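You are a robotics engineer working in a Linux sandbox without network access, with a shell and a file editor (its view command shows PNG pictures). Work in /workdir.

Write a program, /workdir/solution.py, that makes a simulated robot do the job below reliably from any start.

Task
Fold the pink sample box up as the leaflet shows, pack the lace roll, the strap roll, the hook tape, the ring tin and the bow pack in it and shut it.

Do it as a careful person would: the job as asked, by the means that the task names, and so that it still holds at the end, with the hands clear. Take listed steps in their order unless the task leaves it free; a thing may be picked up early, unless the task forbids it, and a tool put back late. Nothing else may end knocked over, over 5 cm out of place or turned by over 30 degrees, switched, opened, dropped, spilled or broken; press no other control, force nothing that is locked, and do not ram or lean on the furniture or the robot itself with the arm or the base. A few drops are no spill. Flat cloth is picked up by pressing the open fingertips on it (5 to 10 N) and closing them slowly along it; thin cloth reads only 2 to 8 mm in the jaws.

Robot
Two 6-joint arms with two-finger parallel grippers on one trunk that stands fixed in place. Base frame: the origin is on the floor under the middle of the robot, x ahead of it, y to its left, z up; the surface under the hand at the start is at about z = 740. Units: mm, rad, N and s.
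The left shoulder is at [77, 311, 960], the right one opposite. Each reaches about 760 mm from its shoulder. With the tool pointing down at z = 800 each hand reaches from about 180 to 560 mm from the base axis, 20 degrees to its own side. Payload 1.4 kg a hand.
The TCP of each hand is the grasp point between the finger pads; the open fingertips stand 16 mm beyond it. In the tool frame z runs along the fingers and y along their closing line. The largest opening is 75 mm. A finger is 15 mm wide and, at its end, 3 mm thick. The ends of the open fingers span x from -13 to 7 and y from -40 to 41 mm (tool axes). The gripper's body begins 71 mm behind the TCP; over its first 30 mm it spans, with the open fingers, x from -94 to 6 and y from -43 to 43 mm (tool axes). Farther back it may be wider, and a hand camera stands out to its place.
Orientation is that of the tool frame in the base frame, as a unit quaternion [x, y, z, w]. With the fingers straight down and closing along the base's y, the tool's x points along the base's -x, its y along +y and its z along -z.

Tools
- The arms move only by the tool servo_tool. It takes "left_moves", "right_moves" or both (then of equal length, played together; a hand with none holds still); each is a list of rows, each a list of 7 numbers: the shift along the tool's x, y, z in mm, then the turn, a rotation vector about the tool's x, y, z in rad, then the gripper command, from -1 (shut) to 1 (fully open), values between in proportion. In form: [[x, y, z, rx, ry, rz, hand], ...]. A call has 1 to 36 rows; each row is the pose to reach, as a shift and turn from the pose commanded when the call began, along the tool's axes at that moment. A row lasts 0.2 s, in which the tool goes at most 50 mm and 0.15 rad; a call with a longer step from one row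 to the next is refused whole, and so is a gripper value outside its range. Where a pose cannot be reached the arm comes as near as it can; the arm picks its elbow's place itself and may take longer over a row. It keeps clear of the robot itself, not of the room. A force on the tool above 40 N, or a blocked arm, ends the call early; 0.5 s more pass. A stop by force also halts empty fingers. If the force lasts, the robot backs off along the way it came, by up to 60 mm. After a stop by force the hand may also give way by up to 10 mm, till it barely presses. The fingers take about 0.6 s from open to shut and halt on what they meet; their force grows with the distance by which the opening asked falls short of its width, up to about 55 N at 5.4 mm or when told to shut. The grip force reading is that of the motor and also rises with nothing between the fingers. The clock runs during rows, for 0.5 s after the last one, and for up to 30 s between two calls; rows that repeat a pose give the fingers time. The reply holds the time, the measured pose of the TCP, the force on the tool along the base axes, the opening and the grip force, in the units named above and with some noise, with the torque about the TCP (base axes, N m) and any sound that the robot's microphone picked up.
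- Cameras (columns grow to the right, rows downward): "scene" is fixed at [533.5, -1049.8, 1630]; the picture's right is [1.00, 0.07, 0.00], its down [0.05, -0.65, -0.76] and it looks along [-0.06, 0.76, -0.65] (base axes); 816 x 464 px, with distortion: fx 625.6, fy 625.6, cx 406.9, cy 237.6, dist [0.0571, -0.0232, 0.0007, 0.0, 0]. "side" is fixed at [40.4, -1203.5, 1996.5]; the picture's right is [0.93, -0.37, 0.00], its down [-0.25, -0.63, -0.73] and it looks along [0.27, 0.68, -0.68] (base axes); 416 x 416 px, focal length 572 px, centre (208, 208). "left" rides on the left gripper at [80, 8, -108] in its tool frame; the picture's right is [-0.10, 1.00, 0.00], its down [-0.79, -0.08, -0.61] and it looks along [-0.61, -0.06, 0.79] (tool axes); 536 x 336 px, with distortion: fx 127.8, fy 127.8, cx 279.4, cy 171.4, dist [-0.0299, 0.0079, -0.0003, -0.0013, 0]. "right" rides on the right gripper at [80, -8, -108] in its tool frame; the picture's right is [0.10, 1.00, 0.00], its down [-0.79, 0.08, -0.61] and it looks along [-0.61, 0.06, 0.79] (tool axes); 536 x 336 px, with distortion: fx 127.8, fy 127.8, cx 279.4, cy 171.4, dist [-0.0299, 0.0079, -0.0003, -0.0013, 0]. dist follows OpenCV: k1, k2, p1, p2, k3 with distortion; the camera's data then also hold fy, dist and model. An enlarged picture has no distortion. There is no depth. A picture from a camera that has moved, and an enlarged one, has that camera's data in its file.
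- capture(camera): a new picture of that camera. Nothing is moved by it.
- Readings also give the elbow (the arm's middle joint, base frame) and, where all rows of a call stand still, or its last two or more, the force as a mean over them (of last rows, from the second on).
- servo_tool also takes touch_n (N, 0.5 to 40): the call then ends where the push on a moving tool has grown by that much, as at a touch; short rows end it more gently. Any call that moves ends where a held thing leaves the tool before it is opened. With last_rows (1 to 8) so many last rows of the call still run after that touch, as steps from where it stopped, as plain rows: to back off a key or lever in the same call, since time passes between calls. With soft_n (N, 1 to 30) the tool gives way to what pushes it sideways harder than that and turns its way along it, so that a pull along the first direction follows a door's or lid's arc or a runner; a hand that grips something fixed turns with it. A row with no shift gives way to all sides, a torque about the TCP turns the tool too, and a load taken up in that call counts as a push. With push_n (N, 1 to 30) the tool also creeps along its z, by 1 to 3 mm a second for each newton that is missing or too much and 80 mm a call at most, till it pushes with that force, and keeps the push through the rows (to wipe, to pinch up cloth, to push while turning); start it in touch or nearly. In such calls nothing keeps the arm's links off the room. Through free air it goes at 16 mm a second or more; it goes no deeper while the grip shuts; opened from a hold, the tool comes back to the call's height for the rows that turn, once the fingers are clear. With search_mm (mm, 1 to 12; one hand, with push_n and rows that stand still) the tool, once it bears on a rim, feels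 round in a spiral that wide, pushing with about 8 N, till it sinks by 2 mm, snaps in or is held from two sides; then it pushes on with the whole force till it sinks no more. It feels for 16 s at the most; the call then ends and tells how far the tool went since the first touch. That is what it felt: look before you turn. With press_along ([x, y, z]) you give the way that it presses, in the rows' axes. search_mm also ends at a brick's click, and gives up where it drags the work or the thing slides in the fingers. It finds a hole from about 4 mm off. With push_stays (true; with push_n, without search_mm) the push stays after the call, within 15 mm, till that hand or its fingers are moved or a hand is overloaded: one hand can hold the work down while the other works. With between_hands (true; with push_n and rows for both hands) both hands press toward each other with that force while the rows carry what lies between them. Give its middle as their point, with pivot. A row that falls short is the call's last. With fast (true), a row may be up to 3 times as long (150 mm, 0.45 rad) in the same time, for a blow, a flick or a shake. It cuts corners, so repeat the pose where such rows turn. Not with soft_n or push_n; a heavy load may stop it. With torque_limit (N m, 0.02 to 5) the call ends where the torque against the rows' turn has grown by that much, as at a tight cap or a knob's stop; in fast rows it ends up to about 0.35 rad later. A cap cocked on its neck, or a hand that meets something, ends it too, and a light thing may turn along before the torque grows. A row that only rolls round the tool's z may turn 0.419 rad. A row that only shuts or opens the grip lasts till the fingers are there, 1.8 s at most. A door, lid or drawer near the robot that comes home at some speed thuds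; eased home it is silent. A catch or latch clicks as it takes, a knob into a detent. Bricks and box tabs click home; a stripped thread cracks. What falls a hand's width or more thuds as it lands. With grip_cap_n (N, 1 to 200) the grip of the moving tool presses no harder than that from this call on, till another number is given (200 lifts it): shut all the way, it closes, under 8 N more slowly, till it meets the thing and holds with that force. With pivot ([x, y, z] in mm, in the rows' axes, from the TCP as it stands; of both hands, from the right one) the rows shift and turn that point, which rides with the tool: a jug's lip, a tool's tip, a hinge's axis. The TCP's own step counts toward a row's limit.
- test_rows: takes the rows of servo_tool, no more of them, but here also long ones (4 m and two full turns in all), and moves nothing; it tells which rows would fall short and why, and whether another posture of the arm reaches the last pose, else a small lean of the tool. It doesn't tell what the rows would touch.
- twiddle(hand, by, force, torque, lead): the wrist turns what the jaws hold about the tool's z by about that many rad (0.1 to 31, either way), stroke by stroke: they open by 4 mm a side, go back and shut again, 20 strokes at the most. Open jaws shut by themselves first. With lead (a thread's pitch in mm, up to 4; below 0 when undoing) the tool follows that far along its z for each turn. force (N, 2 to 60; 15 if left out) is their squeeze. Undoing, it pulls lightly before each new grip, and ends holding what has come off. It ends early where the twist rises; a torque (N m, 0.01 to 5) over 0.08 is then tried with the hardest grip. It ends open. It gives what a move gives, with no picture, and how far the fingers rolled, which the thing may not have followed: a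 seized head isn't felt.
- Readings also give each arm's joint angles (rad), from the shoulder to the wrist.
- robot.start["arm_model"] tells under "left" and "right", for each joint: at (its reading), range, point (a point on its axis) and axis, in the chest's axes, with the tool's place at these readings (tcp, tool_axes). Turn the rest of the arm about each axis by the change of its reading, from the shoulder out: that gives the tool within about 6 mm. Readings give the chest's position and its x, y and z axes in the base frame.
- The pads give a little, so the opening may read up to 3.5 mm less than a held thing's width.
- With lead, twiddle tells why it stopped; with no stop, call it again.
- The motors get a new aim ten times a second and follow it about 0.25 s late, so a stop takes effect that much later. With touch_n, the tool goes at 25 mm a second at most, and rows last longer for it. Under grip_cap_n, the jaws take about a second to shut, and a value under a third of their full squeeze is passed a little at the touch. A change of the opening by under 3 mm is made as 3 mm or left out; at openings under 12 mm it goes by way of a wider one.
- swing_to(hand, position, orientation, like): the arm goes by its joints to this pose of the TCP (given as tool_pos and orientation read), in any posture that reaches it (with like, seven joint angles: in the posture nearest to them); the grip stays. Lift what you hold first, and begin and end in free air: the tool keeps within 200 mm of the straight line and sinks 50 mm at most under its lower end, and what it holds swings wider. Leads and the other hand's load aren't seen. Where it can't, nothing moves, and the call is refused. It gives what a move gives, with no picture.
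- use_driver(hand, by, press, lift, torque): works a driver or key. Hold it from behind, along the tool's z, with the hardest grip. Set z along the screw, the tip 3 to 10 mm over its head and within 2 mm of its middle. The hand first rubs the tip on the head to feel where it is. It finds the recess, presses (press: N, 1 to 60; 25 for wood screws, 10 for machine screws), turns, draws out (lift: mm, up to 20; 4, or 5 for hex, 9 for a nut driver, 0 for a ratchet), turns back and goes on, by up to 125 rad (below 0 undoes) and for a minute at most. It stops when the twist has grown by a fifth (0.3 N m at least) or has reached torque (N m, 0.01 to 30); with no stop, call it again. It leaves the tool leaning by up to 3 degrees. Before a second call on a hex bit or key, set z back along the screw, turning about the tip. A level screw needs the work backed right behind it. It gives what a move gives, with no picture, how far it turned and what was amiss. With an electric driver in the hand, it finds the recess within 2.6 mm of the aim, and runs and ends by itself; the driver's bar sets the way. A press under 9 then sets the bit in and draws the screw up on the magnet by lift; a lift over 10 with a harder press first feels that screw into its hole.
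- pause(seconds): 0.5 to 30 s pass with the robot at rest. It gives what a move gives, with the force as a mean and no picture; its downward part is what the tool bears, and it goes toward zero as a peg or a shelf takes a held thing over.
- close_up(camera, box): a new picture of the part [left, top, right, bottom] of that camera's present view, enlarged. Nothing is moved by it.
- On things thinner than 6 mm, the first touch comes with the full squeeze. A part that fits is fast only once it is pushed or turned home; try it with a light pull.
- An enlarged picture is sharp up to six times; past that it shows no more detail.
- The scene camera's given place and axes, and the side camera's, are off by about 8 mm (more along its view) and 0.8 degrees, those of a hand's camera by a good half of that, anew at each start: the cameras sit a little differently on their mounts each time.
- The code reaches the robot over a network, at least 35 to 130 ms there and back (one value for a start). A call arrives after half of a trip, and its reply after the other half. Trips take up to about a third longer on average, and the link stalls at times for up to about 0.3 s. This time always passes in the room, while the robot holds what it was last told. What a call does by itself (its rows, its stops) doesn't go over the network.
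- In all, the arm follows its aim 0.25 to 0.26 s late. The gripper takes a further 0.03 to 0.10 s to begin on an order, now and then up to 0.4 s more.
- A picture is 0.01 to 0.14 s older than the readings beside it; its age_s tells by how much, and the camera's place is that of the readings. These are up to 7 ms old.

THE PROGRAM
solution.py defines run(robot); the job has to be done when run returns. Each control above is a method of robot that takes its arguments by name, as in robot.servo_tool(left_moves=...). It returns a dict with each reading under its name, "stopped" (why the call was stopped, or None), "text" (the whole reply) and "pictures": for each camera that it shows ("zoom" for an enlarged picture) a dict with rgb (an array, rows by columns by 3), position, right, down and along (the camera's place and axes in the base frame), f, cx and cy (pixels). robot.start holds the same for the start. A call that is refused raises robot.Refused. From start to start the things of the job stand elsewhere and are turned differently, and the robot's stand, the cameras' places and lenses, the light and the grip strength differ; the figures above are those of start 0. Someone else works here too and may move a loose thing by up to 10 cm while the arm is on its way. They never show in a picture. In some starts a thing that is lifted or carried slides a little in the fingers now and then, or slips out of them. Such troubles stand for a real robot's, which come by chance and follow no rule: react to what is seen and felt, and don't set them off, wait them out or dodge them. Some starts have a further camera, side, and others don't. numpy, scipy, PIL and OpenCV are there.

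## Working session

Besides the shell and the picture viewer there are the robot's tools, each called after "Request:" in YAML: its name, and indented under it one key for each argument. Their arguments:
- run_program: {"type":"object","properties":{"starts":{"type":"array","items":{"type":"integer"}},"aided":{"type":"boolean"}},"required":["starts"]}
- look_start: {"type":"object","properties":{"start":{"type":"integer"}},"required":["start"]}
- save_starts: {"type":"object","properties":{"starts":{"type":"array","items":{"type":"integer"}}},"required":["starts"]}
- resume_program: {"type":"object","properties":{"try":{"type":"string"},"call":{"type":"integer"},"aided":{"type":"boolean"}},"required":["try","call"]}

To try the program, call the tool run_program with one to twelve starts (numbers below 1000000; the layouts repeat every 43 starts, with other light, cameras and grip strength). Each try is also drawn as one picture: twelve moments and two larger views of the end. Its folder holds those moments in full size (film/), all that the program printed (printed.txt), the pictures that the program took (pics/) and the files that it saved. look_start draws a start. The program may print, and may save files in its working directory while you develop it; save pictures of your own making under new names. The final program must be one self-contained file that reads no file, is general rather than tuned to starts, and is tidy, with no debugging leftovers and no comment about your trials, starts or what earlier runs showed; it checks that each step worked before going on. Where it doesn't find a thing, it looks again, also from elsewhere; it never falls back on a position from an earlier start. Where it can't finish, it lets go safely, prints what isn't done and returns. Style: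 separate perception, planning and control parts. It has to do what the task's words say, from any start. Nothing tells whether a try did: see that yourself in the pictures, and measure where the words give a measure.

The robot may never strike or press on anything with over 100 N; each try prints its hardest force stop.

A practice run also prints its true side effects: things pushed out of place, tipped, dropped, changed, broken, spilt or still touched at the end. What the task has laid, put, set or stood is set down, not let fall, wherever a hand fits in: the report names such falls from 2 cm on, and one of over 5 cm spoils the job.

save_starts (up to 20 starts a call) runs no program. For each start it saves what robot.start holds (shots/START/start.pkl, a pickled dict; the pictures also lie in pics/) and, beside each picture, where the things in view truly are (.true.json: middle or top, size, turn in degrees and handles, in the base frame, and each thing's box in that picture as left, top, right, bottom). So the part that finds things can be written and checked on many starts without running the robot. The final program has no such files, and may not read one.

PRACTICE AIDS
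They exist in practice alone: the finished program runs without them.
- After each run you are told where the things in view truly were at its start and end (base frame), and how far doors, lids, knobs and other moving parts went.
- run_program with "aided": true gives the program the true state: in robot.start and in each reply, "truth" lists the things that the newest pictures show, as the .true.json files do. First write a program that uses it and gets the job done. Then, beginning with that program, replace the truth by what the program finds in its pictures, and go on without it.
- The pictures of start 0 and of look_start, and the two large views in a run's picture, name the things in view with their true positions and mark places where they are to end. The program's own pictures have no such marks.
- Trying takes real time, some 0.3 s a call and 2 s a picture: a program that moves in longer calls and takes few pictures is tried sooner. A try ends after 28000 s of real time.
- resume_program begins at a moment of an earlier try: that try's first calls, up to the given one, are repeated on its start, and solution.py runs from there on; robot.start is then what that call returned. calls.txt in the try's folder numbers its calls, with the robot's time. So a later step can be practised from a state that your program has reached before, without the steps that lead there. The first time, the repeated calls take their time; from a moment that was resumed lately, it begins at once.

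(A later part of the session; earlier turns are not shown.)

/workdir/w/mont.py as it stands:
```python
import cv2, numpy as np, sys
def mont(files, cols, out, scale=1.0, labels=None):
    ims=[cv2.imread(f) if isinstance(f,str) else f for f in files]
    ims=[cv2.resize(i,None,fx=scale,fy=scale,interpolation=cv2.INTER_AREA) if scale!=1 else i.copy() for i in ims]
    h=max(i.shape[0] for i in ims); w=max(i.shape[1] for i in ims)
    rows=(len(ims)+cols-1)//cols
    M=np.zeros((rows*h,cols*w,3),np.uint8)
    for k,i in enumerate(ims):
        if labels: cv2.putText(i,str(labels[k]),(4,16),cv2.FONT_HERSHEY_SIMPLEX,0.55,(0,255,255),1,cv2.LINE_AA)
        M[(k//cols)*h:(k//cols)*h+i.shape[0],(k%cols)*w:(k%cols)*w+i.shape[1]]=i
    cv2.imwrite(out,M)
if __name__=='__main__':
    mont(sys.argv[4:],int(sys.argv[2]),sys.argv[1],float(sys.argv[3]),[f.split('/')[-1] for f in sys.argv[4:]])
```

View /workdir/w/m.png

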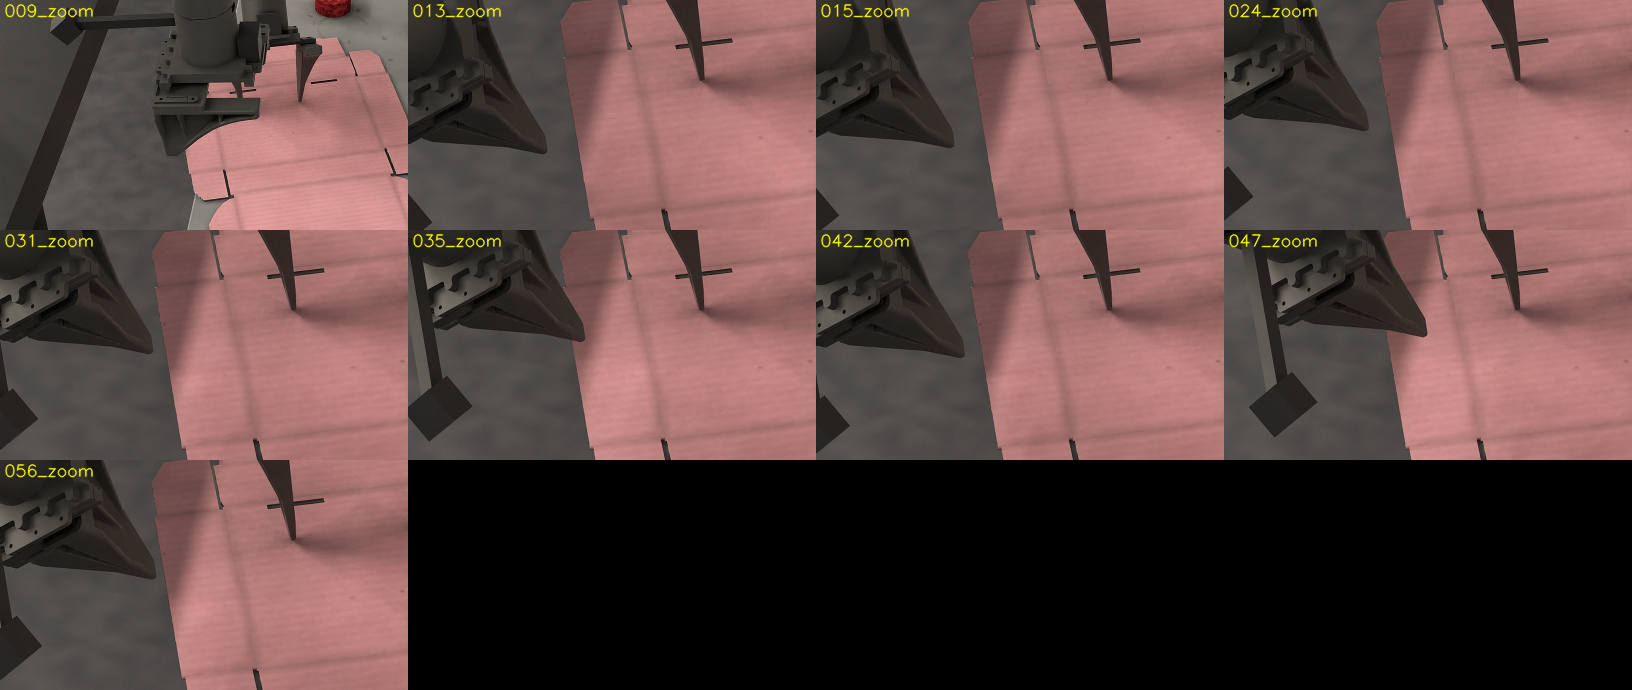

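```bash
cd /workdir; ls -la . w runs; cat w/base.py
```

```text
.:
total 40
drwxr-xr-x  7 agent agent 4096 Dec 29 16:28 .
drwxr-xr-x 22 root  root  4096 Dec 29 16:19 ..
drwxr-xr-x  2 agent agent 4096 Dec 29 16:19 pics
drwxr-xr-x 13 agent agent 4096 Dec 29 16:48 runs
drwxr-xr-x 22 agent agent 4096 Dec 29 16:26 shots
-rw-r--r--  1 agent agent 9336 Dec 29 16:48 solution.py
drwxr-xr-x  3 agent agent 4096 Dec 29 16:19 start0
drwxr-xr-x  2 agent agent 4096 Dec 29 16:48 w

runs:
total 52
drwxr-xr-x 13 agent agent 4096 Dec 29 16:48 .
drwxr-xr-x  7 agent agent 4096 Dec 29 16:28 ..
drwxr-xr-x  4 agent agent 4096 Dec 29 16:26 002_start0
drwxr-xr-x  4 agent agent 4096 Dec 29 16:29 003_start0
drwxr-xr-x  4 agent agent 4096 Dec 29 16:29 004_start4
drwxr-xr-x  4 agent agent 4096 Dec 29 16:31 005_start0
drwxr-xr-x  4 agent agent 4096 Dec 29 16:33 006_start0
drwxr-xr-x  4 agent agent 4096 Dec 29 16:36 007_start0
drwxr-xr-x  4 agent agent 4096 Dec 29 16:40 008_start0
drwxr-xr-x  4 agent agent 4096 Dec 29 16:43 009_start0
drwxr-xr-x  4 agent agent 4096 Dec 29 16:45 010_start0
drwxr-xr-x  4 agent agent 4096 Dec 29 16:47 011_start0
drwxr-xr-x  4 agent agent 4096 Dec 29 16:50 012_start0

w:
total 42736
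drwxr-xr-x 2 agent agent     4096 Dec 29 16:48 .
drwxr-xr-x 7 agent agent     4096 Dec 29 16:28 ..
-rw-r--r-- 1 agent agent  1395935 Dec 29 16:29 a.png
-rw-r--r-- 1 agent agent     8149 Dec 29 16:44 base.py
-rw-r--r-- 1 agent agent  1870928 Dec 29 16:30 blank.png
-rw-r--r-- 1 agent agent 35764867 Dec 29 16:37 cal0.pkl
-rw-r--r-- 1 agent agent      598 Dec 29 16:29 cam.py
-rw-r--r-- 1 agent agent      566 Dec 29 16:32 e1.py
-rw-r--r-- 1 agent agent     1197 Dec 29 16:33 e2.py
-rw-r--r-- 1 agent agent     1032 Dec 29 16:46 e3.py
-rw-r--r-- 1 agent agent     1000 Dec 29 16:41 e4.py
-rw-r--r-- 1 agent agent     1187 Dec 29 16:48 e5.py
-rw-r--r-- 1 agent agent     3701 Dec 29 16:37 fit0.py
-rw-r--r-- 1 agent agent  3688992 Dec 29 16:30 leaf.png
-rw-r--r-- 1 agent agent   963050 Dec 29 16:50 m.png
-rw-r--r-- 1 agent agent      790 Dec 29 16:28 mont.py
-rw-r--r-- 1 agent agent      843 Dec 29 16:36 o1.py
-rw-r--r-- 1 agent agent      926 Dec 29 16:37 o2.py
-rw-r--r-- 1 agent agent     2429 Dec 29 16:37 o3.py
-rw-r--r-- 1 agent agent      751 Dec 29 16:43 o4.py
-rw-r--r-- 1 agent agent      736 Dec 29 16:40 v.py
import numpy as np, cv2, time, pickle
from scipy.spatial.transform import Rotation as Rot
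np.set_printoptions(precision=2,suppress=True,linewidth=200)
D2R=np.pi/180
def unit(v):
    v=np.asarray(v,float); return v/np.linalg.norm(v)
def rotv(v): return cv2.Rodrigues(np.asarray(v,float))[0]
def logr(R): return Rot.from_matrix(R).as_rotvec()
def pose(R,p):
    T=np.eye(4); T[:3,:3]=R; T[:3,3]=p; return T
def se3(x): return pose(rotv(x[:3]),x[3:6])
def inv(T): return pose(T[:3,:3].T,-T[:3,:3].T@T[:3,3])
def app(T,P): return np.asarray(P,float)@T[:3,:3].T+T[:3,3]
def about(axis,point,a):
    R=rotv(np.asarray(axis,float)*a); p=np.asarray(point,float); return pose(R,p-R@p)
def shifted(T,d): return pose(T[:3,:3],T[:3,3]+d)
def frame(z,x=None,y=None):
    z=unit(z)
    if x is not None:
        x=unit(np.asarray(x,float)-z*np.dot(x,z)); y=np.cross(z,x)
    else:
        y=unit(np.asarray(y,float)-z*np.dot(y,z)); x=np.cross(y,z)
    return np.stack([x,y,z],1)
J=[0,1,3,4,5,6]
KQ=np.array([80,80,80,10,10,10.])
class Kin:
    def __init__(s,start,side):
        m=start['arm_model'][side]
        s.at=np.array(m['at'])[J]; s.range=np.array(m['range'])[J]
        s.pt=np.array(m['point'])[J]+start['chest position']
        s.ax=np.array([unit(m['axis'][j]) for j in J])
        R=Rot.from_matrix(np.array(m['tool_axes']).T).as_matrix()
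        s.T0=pose(R,np.array(m['tcp'])+start['chest position'])
        s.sg=np.sign(s.ax[0][2])
        T,p,a=s.chain([0,0,0,0,np.pi/2,0])
        s.o=p[0].copy(); s.sh=p[1]-p[0]; s.l1=np.linalg.norm(p[2]-p[1]); v=p[3]-p[2]; s.l2=np.hypot(v[0],v[2]); s.a2=np.arctan2(v[0],v[2])
        s.l3=p[4][2]-p[3][2]; s.w=app(inv(T),[p[3][0],p[3][1],p[4][2]]); s.Rz=T[:3,:3]; s.s5=np.sign(a[4][0]); s.s6=np.sign(a[5][2])
    def chain(s,q):
        T=np.eye(4); pts=[]; axs=[]
        for j in range(6):
            pts.append(app(T,s.pt[j])); axs.append(T[:3,:3]@s.ax[j])
            T=T@about(s.ax[j],s.pt[j],q[j]-s.at[j])
        return T@s.T0,np.array(pts),np.array(axs)
    def fk(s,q): return s.chain(q)[0]
    def ik(s,G):
        W=app(G,s.w)-s.o; yaw=np.arctan2(W[1],W[0]); R=rotv([0,0,-yaw])@G[:3,:3]@s.Rz.T
        b=np.arcsin(np.clip(-R[1,2],-1,1)); ph=np.arctan2(R[0,2],R[2,2])%(2*np.pi); g=np.arctan2(R[1,0],R[1,1])
        r=np.hypot(W[0],W[1])-s.sh[0]-s.l3*np.sin(ph); h=W[2]-s.sh[2]-s.l3*np.cos(ph)
        c=(r*r+h*h-s.l1**2-s.l2**2)/(2*s.l1*s.l2); e=np.arccos(np.clip(c,-1,1))
        q2=np.arctan2(r,h)-np.arctan2(s.l2*np.sin(e),s.l1+s.l2*np.cos(e)); q3=e-s.a2
        q=np.array([yaw*s.sg,q2,q3,ph-q2-q3,np.pi/2+b*s.s5,g*s.s6])
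        m=min(np.min(q-s.range[:,0]),np.min(s.range[:,1]-q))
        return q,(m if c<1 else min(m,1-c))
    def tau(s,q):
        T,p,a=s.chain(q)
        ms=[(1.5,(p[1]+p[2])/2,1),(1.0,(p[2]+p[3])/2,2),(0.45,p[3],3),(0.4,p[4],4),(0.7,app(T,[-44,0,-100]),5)]
        return np.array([sum(-9.81*m*(a[j][0]*(c-p[j])[1]-a[j][1]*(c-p[j])[0]) for m,c,l in ms if l>=j) for j in range(6)])/1000
class Arm:
    def __init__(s,side,start):
        s.side=side; s.kin=Kin(start,side); s.dq=np.zeros(6); s.flex=np.radians([0,0.05,0.15,0.7,1.1,0]); s.base=np.eye(4)
        s.read(start); s.cmd=s.T.copy(); s.grip=s.width/37.5-1
    def read(s,r):
        k=s.side+'_'
        if k+'tool_pos' not in r: return
        s.T=pose(Rot.from_quat(r[k+'orientation']).as_matrix(),r[k+'tool_pos'])
        s.q=np.array(r[k+'joint angles'])[J]; s.F=np.array(r.get(k+'mean force',r[k+'ft_force'])); s.M=np.array(r[k+'ft_torque']); s.width=r[k+'width']; s.ff=r[k+'finger_force']
    def real(s,T=None):
        q=s.kin.ik(s.T if T is None else T)[0]
        return s.base@s.kin.fk(q+s.dq+s.flex*s.kin.tau(q))
    def joints(s,G):
        q,m=s.kin.ik(inv(s.base)@G); q=q-s.dq; q=q-s.flex*s.kin.tau(q)
        return q,(min(np.min(q-s.kin.range[:,0]),np.min(s.kin.range[:,1]-q)) if m>-0.1 else m)
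    def order(s,G):
        F=None
        if isinstance(G,tuple): G,F,tip=G
        q,m=s.joints(G)
        if m<0: print('UNREACH',s.side,q,G[:3,3])
        if F is not None:
            T,p,a=s.kin.chain(q); t=np.cross(a,app(T,tip)-p)@np.asarray(F,float)/1000
            q=q+t*(1/KQ+s.flex)
        return s.kin.fk(q)
def between(A,B,t):
    return pose(A[:3,:3]@rotv(t*logr(A[:3,:3].T@B[:3,:3])),A[:3,3]+t*(B[:3,3]-A[:3,3]))
TIP=np.array([0,0,16.])
def at(Rm,p,tip=TIP): return pose(Rm,np.asarray(p,float)-Rm@tip)
class Rig:
    def __init__(s,robot):
        s.robot=robot; s.L=Arm('left',robot.start) ; s.R=Arm('right',robot.start); s.truth={}; s.note(robot.start); s.n=0
    def note(s,r):
        s.last=r
        for a in (s.L,s.R): a.read(r)
        for t in r.get('truth',[]): s.truth[t['name'].replace('pink sample box ','')]=t
        return r
    def call(s,name,**k):
        s.n+=1
        return s.note(getattr(s.robot,name)(**k))
    def move(s,paths,step=30,turn=0.12,hold=0,grip=None,**k):
        """paths: {arm:[true poses]} equal length lists"""
        arms=list(paths); paths={a:[a.order(G) for G in paths[a]] for a in arms}; n=len(paths[arms[0]]); seq={a:[] for a in arms}; prev={a:a.cmd for a in arms}
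        for i in range(n):
            m=max(max(np.linalg.norm(paths[a][i][:3,3]-prev[a][:3,3])/step,np.linalg.norm(logr(prev[a][:3,:3].T@paths[a][i][:3,:3]))/turn) for a in arms)
            m=max(1,int(np.ceil(m)))
            for a in arms:
                seq[a]+=[between(prev[a],paths[a][i],(j+1)/m) for j in range(m)]; prev[a]=paths[a][i]
        for a in arms:
            seq[a]+=[prev[a]]*hold
            if grip is not None: a.grip=grip[a] if isinstance(grip,dict) else grip
        N=len(seq[arms[0]])
        for i in range(0,N,36):
            kw={}
            for a in arms:
                rows=[]
                for T in seq[a][i:i+36]:
                    D=inv(a.cmd)@T; rows.append([float(v) for v in np.r_[D[:3,3],logr(D[:3,:3]),a.grip]])
                kw[a.side+'_moves']=rows
            r=s.call('servo_tool',**kw,**k)
            for a in arms: a.cmd=seq[a][i:i+36][-1]
            extra=[l for l in r['text'].split('\n') if not l.startswith(('left_','right_','time_s','chest','stops so','left joints','right joints'))]
            if extra: print('NOTE',s.n,extra)
            if r['stopped']:
                for a in arms: a.cmd=a.T.copy()
                return r
        return r
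    def zoom(s,cam,box):
        return s.call('close_up',camera=cam,box=[int(v) for v in box])['pictures']['zoom']
    def boxpose(s):
        b=s.truth['pink sample box']; return pose(rotv([0,0,np.radians(b['yaw'])]),b['centre'][:2]+[740])
    def angles(s): return {k:t['now'] for k,t in s.truth.items() if 'now' in t and abs(t['now'])>0.5}
def proj(c,P):
    P=np.asarray(P,float); sh=P.shape[:-1]; P=P.reshape(-1,3)-np.array(c['position'])
    z=P@np.array(c['along']); x=P@np.array(c['right'])/z; y=P@np.array(c['down'])/z
    if c.get('dist') is not None:
        k1,k2,p1,p2,k3=c['dist']; r2=x*x+y*y; g=1+k1*r2+k2*r2**2+k3*r2**3
        x,y=x*g+2*p1*x*y+p2*(r2+2*x*x), y*g+p1*(r2+2*y*y)+2*p2*x*y
    return np.stack([c['f']*x+c['cx'],c.get('fy',c['f'])*y+c['cy']],-1).reshape(sh+(2,))
def look(g,P,half,cam='scene'):
    c=g.robot.start['pictures'].get(cam) or g.cams[cam]
    u,v=proj(c,P); h=half*c['f']/np.linalg.norm(np.array(P)-c['position'])
    H,W=c['rgb'].shape[:2]
    return g.zoom(cam,[max(0,u-h),max(0,v-h),min(W,u+h),min(H,v+h)])
def cal0(g):
    g.R.dq=np.radians([-0.61,0.1,-0.69,-3.54,-2.57,-1.31]); g.R.base=se3(np.r_[np.radians([-0.09,-1.06,0.12]),2.15,-5.32,-1.5]); g.R.flex=np.radians([0,0.06,0.14,0.57,1.36,0])
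    g.L.dq=np.radians([-0.44,-0.2,-0.05,1.4,0.69,0.19]); g.L.base=se3(np.r_[np.radians([0.16,-0.74,-0.27]),18.77,0.48,-2.77]); g.L.flex=np.radians([0,0.04,0.17,0.84,1.01,0])
def placer(B):
    def P(Rm,x,y,z,F=None,tip=TIP):
        G=at(B[:3,:3]@Rm,app(B,[x,y,z]),tip)
        return G if F is None else (G,B[:3,:3]@np.array(F,float),tip)
    return P
def rep(g,A,B,tag='',tip=TIP):
    Bi=inv(B)
    print(g.n,tag,'tip',app(Bi@A.real(),tip),'F',(Bi[:3,:3]@A.F).round(1),g.angles(),app(Bi,g.truth['pink sample box']['centre']).round(),g.truth['pink sample box']['yaw'],g.truth['pink sample box']['tilt'])
```

```bash
cd /workdir; cat w/e5.py; cat w/v.py; cat w/fit0.py
```

```text
def run(robot):
    g=Rig(robot); cal0(g); B=g.boxpose(); L,R=g.L,g.R; P=placer(B)
    tip=lambda A: app(inv(B)@A.real(),TIP)
    RL=frame([0.0,0.6,-1],x=[0.0,-1,0])
    print(L.joints(P(RL,40,-30,5)))
    g.move({L:[P(RL,20,-30,60),P(RL,20,-30,12)]},grip=1,hold=1)
    g.move({L:[P(RL,20,-30,2)]},step=5,hold=1)
    t=tip(L)
    g.move({L:[P(RL,*t,[0,0,-8])]},step=5,hold=1); rep(g,L,B)
    g.move({L:[P(RL,*(t+[45,0,0]),[3,0,-8])]},step=5,hold=1); look(g,app(B,[140,0,20]),150); rep(g,L,B)
    g.move({L:[P(RL,*tip(L),[0,0,-15])]},step=5,hold=1);  look(g,app(B,[140,0,20]),150);rep(g,L,B)
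    B=g.boxpose(); P=placer(B)
    RR=frame([-1,-0.5,-1],y=[1,0,0])
    print(R.joints(P(RR,160,30,0)))
    g.move({R:[P(RR,170,30,60),P(RR,165,30,-12),P(RR,135,30,-12)]},grip=-1,hold=2); rep(g,R,B)
    def arc(a,r=30,d=5): 
        c,s=np.cos(a*D2R),np.sin(a*D2R); return P(RR,101.5+r*c+d*s,30,2+r*s-d*c)
    pa=0
    for a in (10,20,10,0,30,45,30,15,60,75,90,75,60,45,105,120,105,90,75,60):
        g.move({R:[arc(b) for b in np.linspace(pa,a,4)[1:]]},step=4,hold=1); look(g,app(B,[110,20,20]),70); rep(g,R,B,a); pa=a
    g.call('pause',seconds=20); look(g,app(B,[110,20,20]),70); rep(g,R,B,a)
import sys,glob,os; sys.path.insert(0,'/workdir/w')
from mont import *
# v.py run cols scale indices(python slice list)
r=sys.argv[1]; runs=sorted(glob.glob('/workdir/runs/*'))
d=runs[int(r)] if r.startswith('-') else glob.glob('/workdir/runs/%03d_*'%int(r))[0]
pat=os.environ.get('P','pics/*.png')
fs=[f for f in sorted(glob.glob(d+'/'+pat)) if not os.path.basename(f).startswith('000_') or 'P' in os.environ]
sel=[]
for a in sys.argv[4:] or [':']:
    sel+=eval('fs[%s]'%a) if ':' in a else [fs[int(a)]]
g=float(os.environ.get('G',1.3)); sc=float(sys.argv[3])
ims=[np.clip(cv2.imread(f)*g,0,255).astype(np.uint8) for f in sel]
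mont(ims,int(sys.argv[2]),'/workdir/w/m.png',sc,[os.path.basename(f)[:-4] for f in sel]); print(d,len(fs))
from scipy.optimize import least_squares
from scipy.ndimage import map_coordinates, gaussian_filter
HALF=np.array([(0,-176.4),(38,-176.4),(39.5,-179.3),(72,-179.3),(73,-176.4),(96.2,-176.4),(99.2,-133.3),(99.2,-126.8),(103.3,-126.8),(103.3,-84),(104.3,-84),(104.3,-137),(134,-137),(144,-118),(144,-78.5),(146.7,-78.5),(146.7,78.5),(144,78.5),(144,111),(134,130),(104.3,130),(104.3,82),(102.5,82),(102.5,126.7),(98.3,126.7),(98.3,133),(111,139),(120,149),(127,160),(134,173.5),(134,258.7),(98.3,273),(98.3,279.6),(93,279.6),(82,316.2),(0,316.2)])
SLOT=np.array([(38,-77.6),(38,-73),(74.3,-73),(74.3,-77.6)])
SKIP=[8,9,10,20,21,22]
def samples(half=HALF,slot=SLOT,step=4):
    P=[];N=[];I=[]
    segs=[(half[i],half[i+1],i,i+1) for i in range(len(half)-1) if i not in SKIP]+[(slot[i],slot[(i+1)%4],len(half)+i,len(half)+(i+1)%4) for i in range(4)]
    for a,b,i,j in segs:
        L=np.linalg.norm(b-a)
        if L<4: continue
        n=max(1,int(L/step)); t=(np.arange(n)+0.5)/n; d=(b-a)/L
        for sg in (1,-1):
            for tt in t:
                P.append((a+tt*(b-a))*[sg,1]); N.append(np.array([d[1],-d[0]])*[sg,1]); I.append((i,j,tt,sg))
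    return np.array(P),np.array(N),np.array(I)
def campose(c): return pose(Rot.from_matrix(np.stack([c['right'],c['down'],c['along']],1)).as_matrix(),c['position'])
def pin(c,Pc):
    z=np.maximum(Pc[...,2],1)
    return np.stack([c['f']*Pc[...,0]/z+c['cx'],c['f']*Pc[...,1]/z+c['cy']],-1)
def redness(c):
    im=c['rgb'].astype(np.float32); return cv2.GaussianBlur(im[...,0]-im[...,1],(0,0),0.7)
def se3(x): return pose(rotv(x[:3]),x[3:6])
def handmask(c,width,side):
    # gripper silhouette from the nominal camera mount
    sg=1 if side=='left' else -1
    C=pose(Rot.from_matrix(np.array([[-0.1*sg,1,0],[-0.79,-0.08*sg,-0.61],[-0.61,-0.06*sg,0.79]]).T).as_matrix(),[80,8*sg,-108])
    m=np.zeros(c['rgb'].shape[:2],np.uint8); w=width/2
    parts=[[(x,s*(w+y),z) for x,y,z in [(8,-1,17),(8,4,17),(-8,-1,17),(-8,4,17),(8,-1,-70),(8,23,-62),(-90,-1,-70),(-90,12,-70),(-50,16,-45)]] for s in (1,-1)]
    parts.append([(x,y,z) for x in (8,-94) for y in (-46,46) for z in (-68,-100)])
    for p in parts:
        cv2.fillConvexPoly(m,cv2.convexHull(np.int32(pin(c,app(inv(C),p)))),1)
    k=int(c['f']*0.05)*2+1
    return cv2.dilate(m,np.ones((k,k),np.uint8))>0
def fitflat(c,T,mask=None,ranges=(0.12,0.08,0.04,0.02,0.012,0.012),S=None,ztop=1.4):
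    """T: box -> camera"""
    P,N,I=S or samples(); P=np.c_[P,np.full(len(P),ztop)]; N=np.c_[N,np.zeros(len(P))]
    red=redness(c); H,W=red.shape
    for rg in ranges:
        Pc=app(T,P); u=pin(c,Pc); un=pin(c,app(T,P+N*0.5))-u; ut=pin(c,app(T,P+np.cross(N,[0,0,1])*0.5))-u
        n=np.c_[ut[:,1],-ut[:,0]]; n/=np.linalg.norm(n,axis=1)[:,None]+1e-9; n*=np.sign((n*un).sum(1))[:,None]
        m=max(4,int(rg*c['f'])); s=np.arange(-m-2,m+3)
        X=u[:,None]+n[:,None]*s[None,:,None]
        V=map_coordinates(red,[X[...,1],X[...,0]],order=1,cval=np.nan)
        if mask is not None: V[map_coordinates(mask.astype(np.uint8),[X[...,1],X[...,0]],order=0)>0]=np.nan
        G=np.nan_to_num(V[:,:-2]-V[:,2:]); sc=G*(1-0.5*(s[1:-1]/m)**2)
        k=sc[:,1:-1].argmax(1)+1; i=np.arange(len(P)); a,b,d=G[i,k-1],G[i,k],G[i,k+1]
        off=s[1:-1][k]+np.clip(0.5*(a-d)/np.minimum(a-2*b+d,-1e-3),-1,1)
        ok=(b>8)&(Pc[:,2]>30)&np.isfinite(V[i,k+1])&(a>0)&(d>0)
        tgt=u+n*off[:,None]; T0=T
        f=lambda x: np.r_[((pin(c,app(se3(x)@T0,P[ok]))-tgt[ok])*n[ok]).sum(1),x[:3]*10,x[3:]*0.1]
        x=least_squares(f,np.zeros(6),loss='cauchy',f_scale=max(0.6,m/6),x_scale=[1,1,1,200,200,200]).x
        T=se3(x)@T0
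    r=f(x)[:-6]
    return T,dict(r=r,ok=ok,tgt=tgt,n=n,good=int((abs(r)<1.0).sum()))
```

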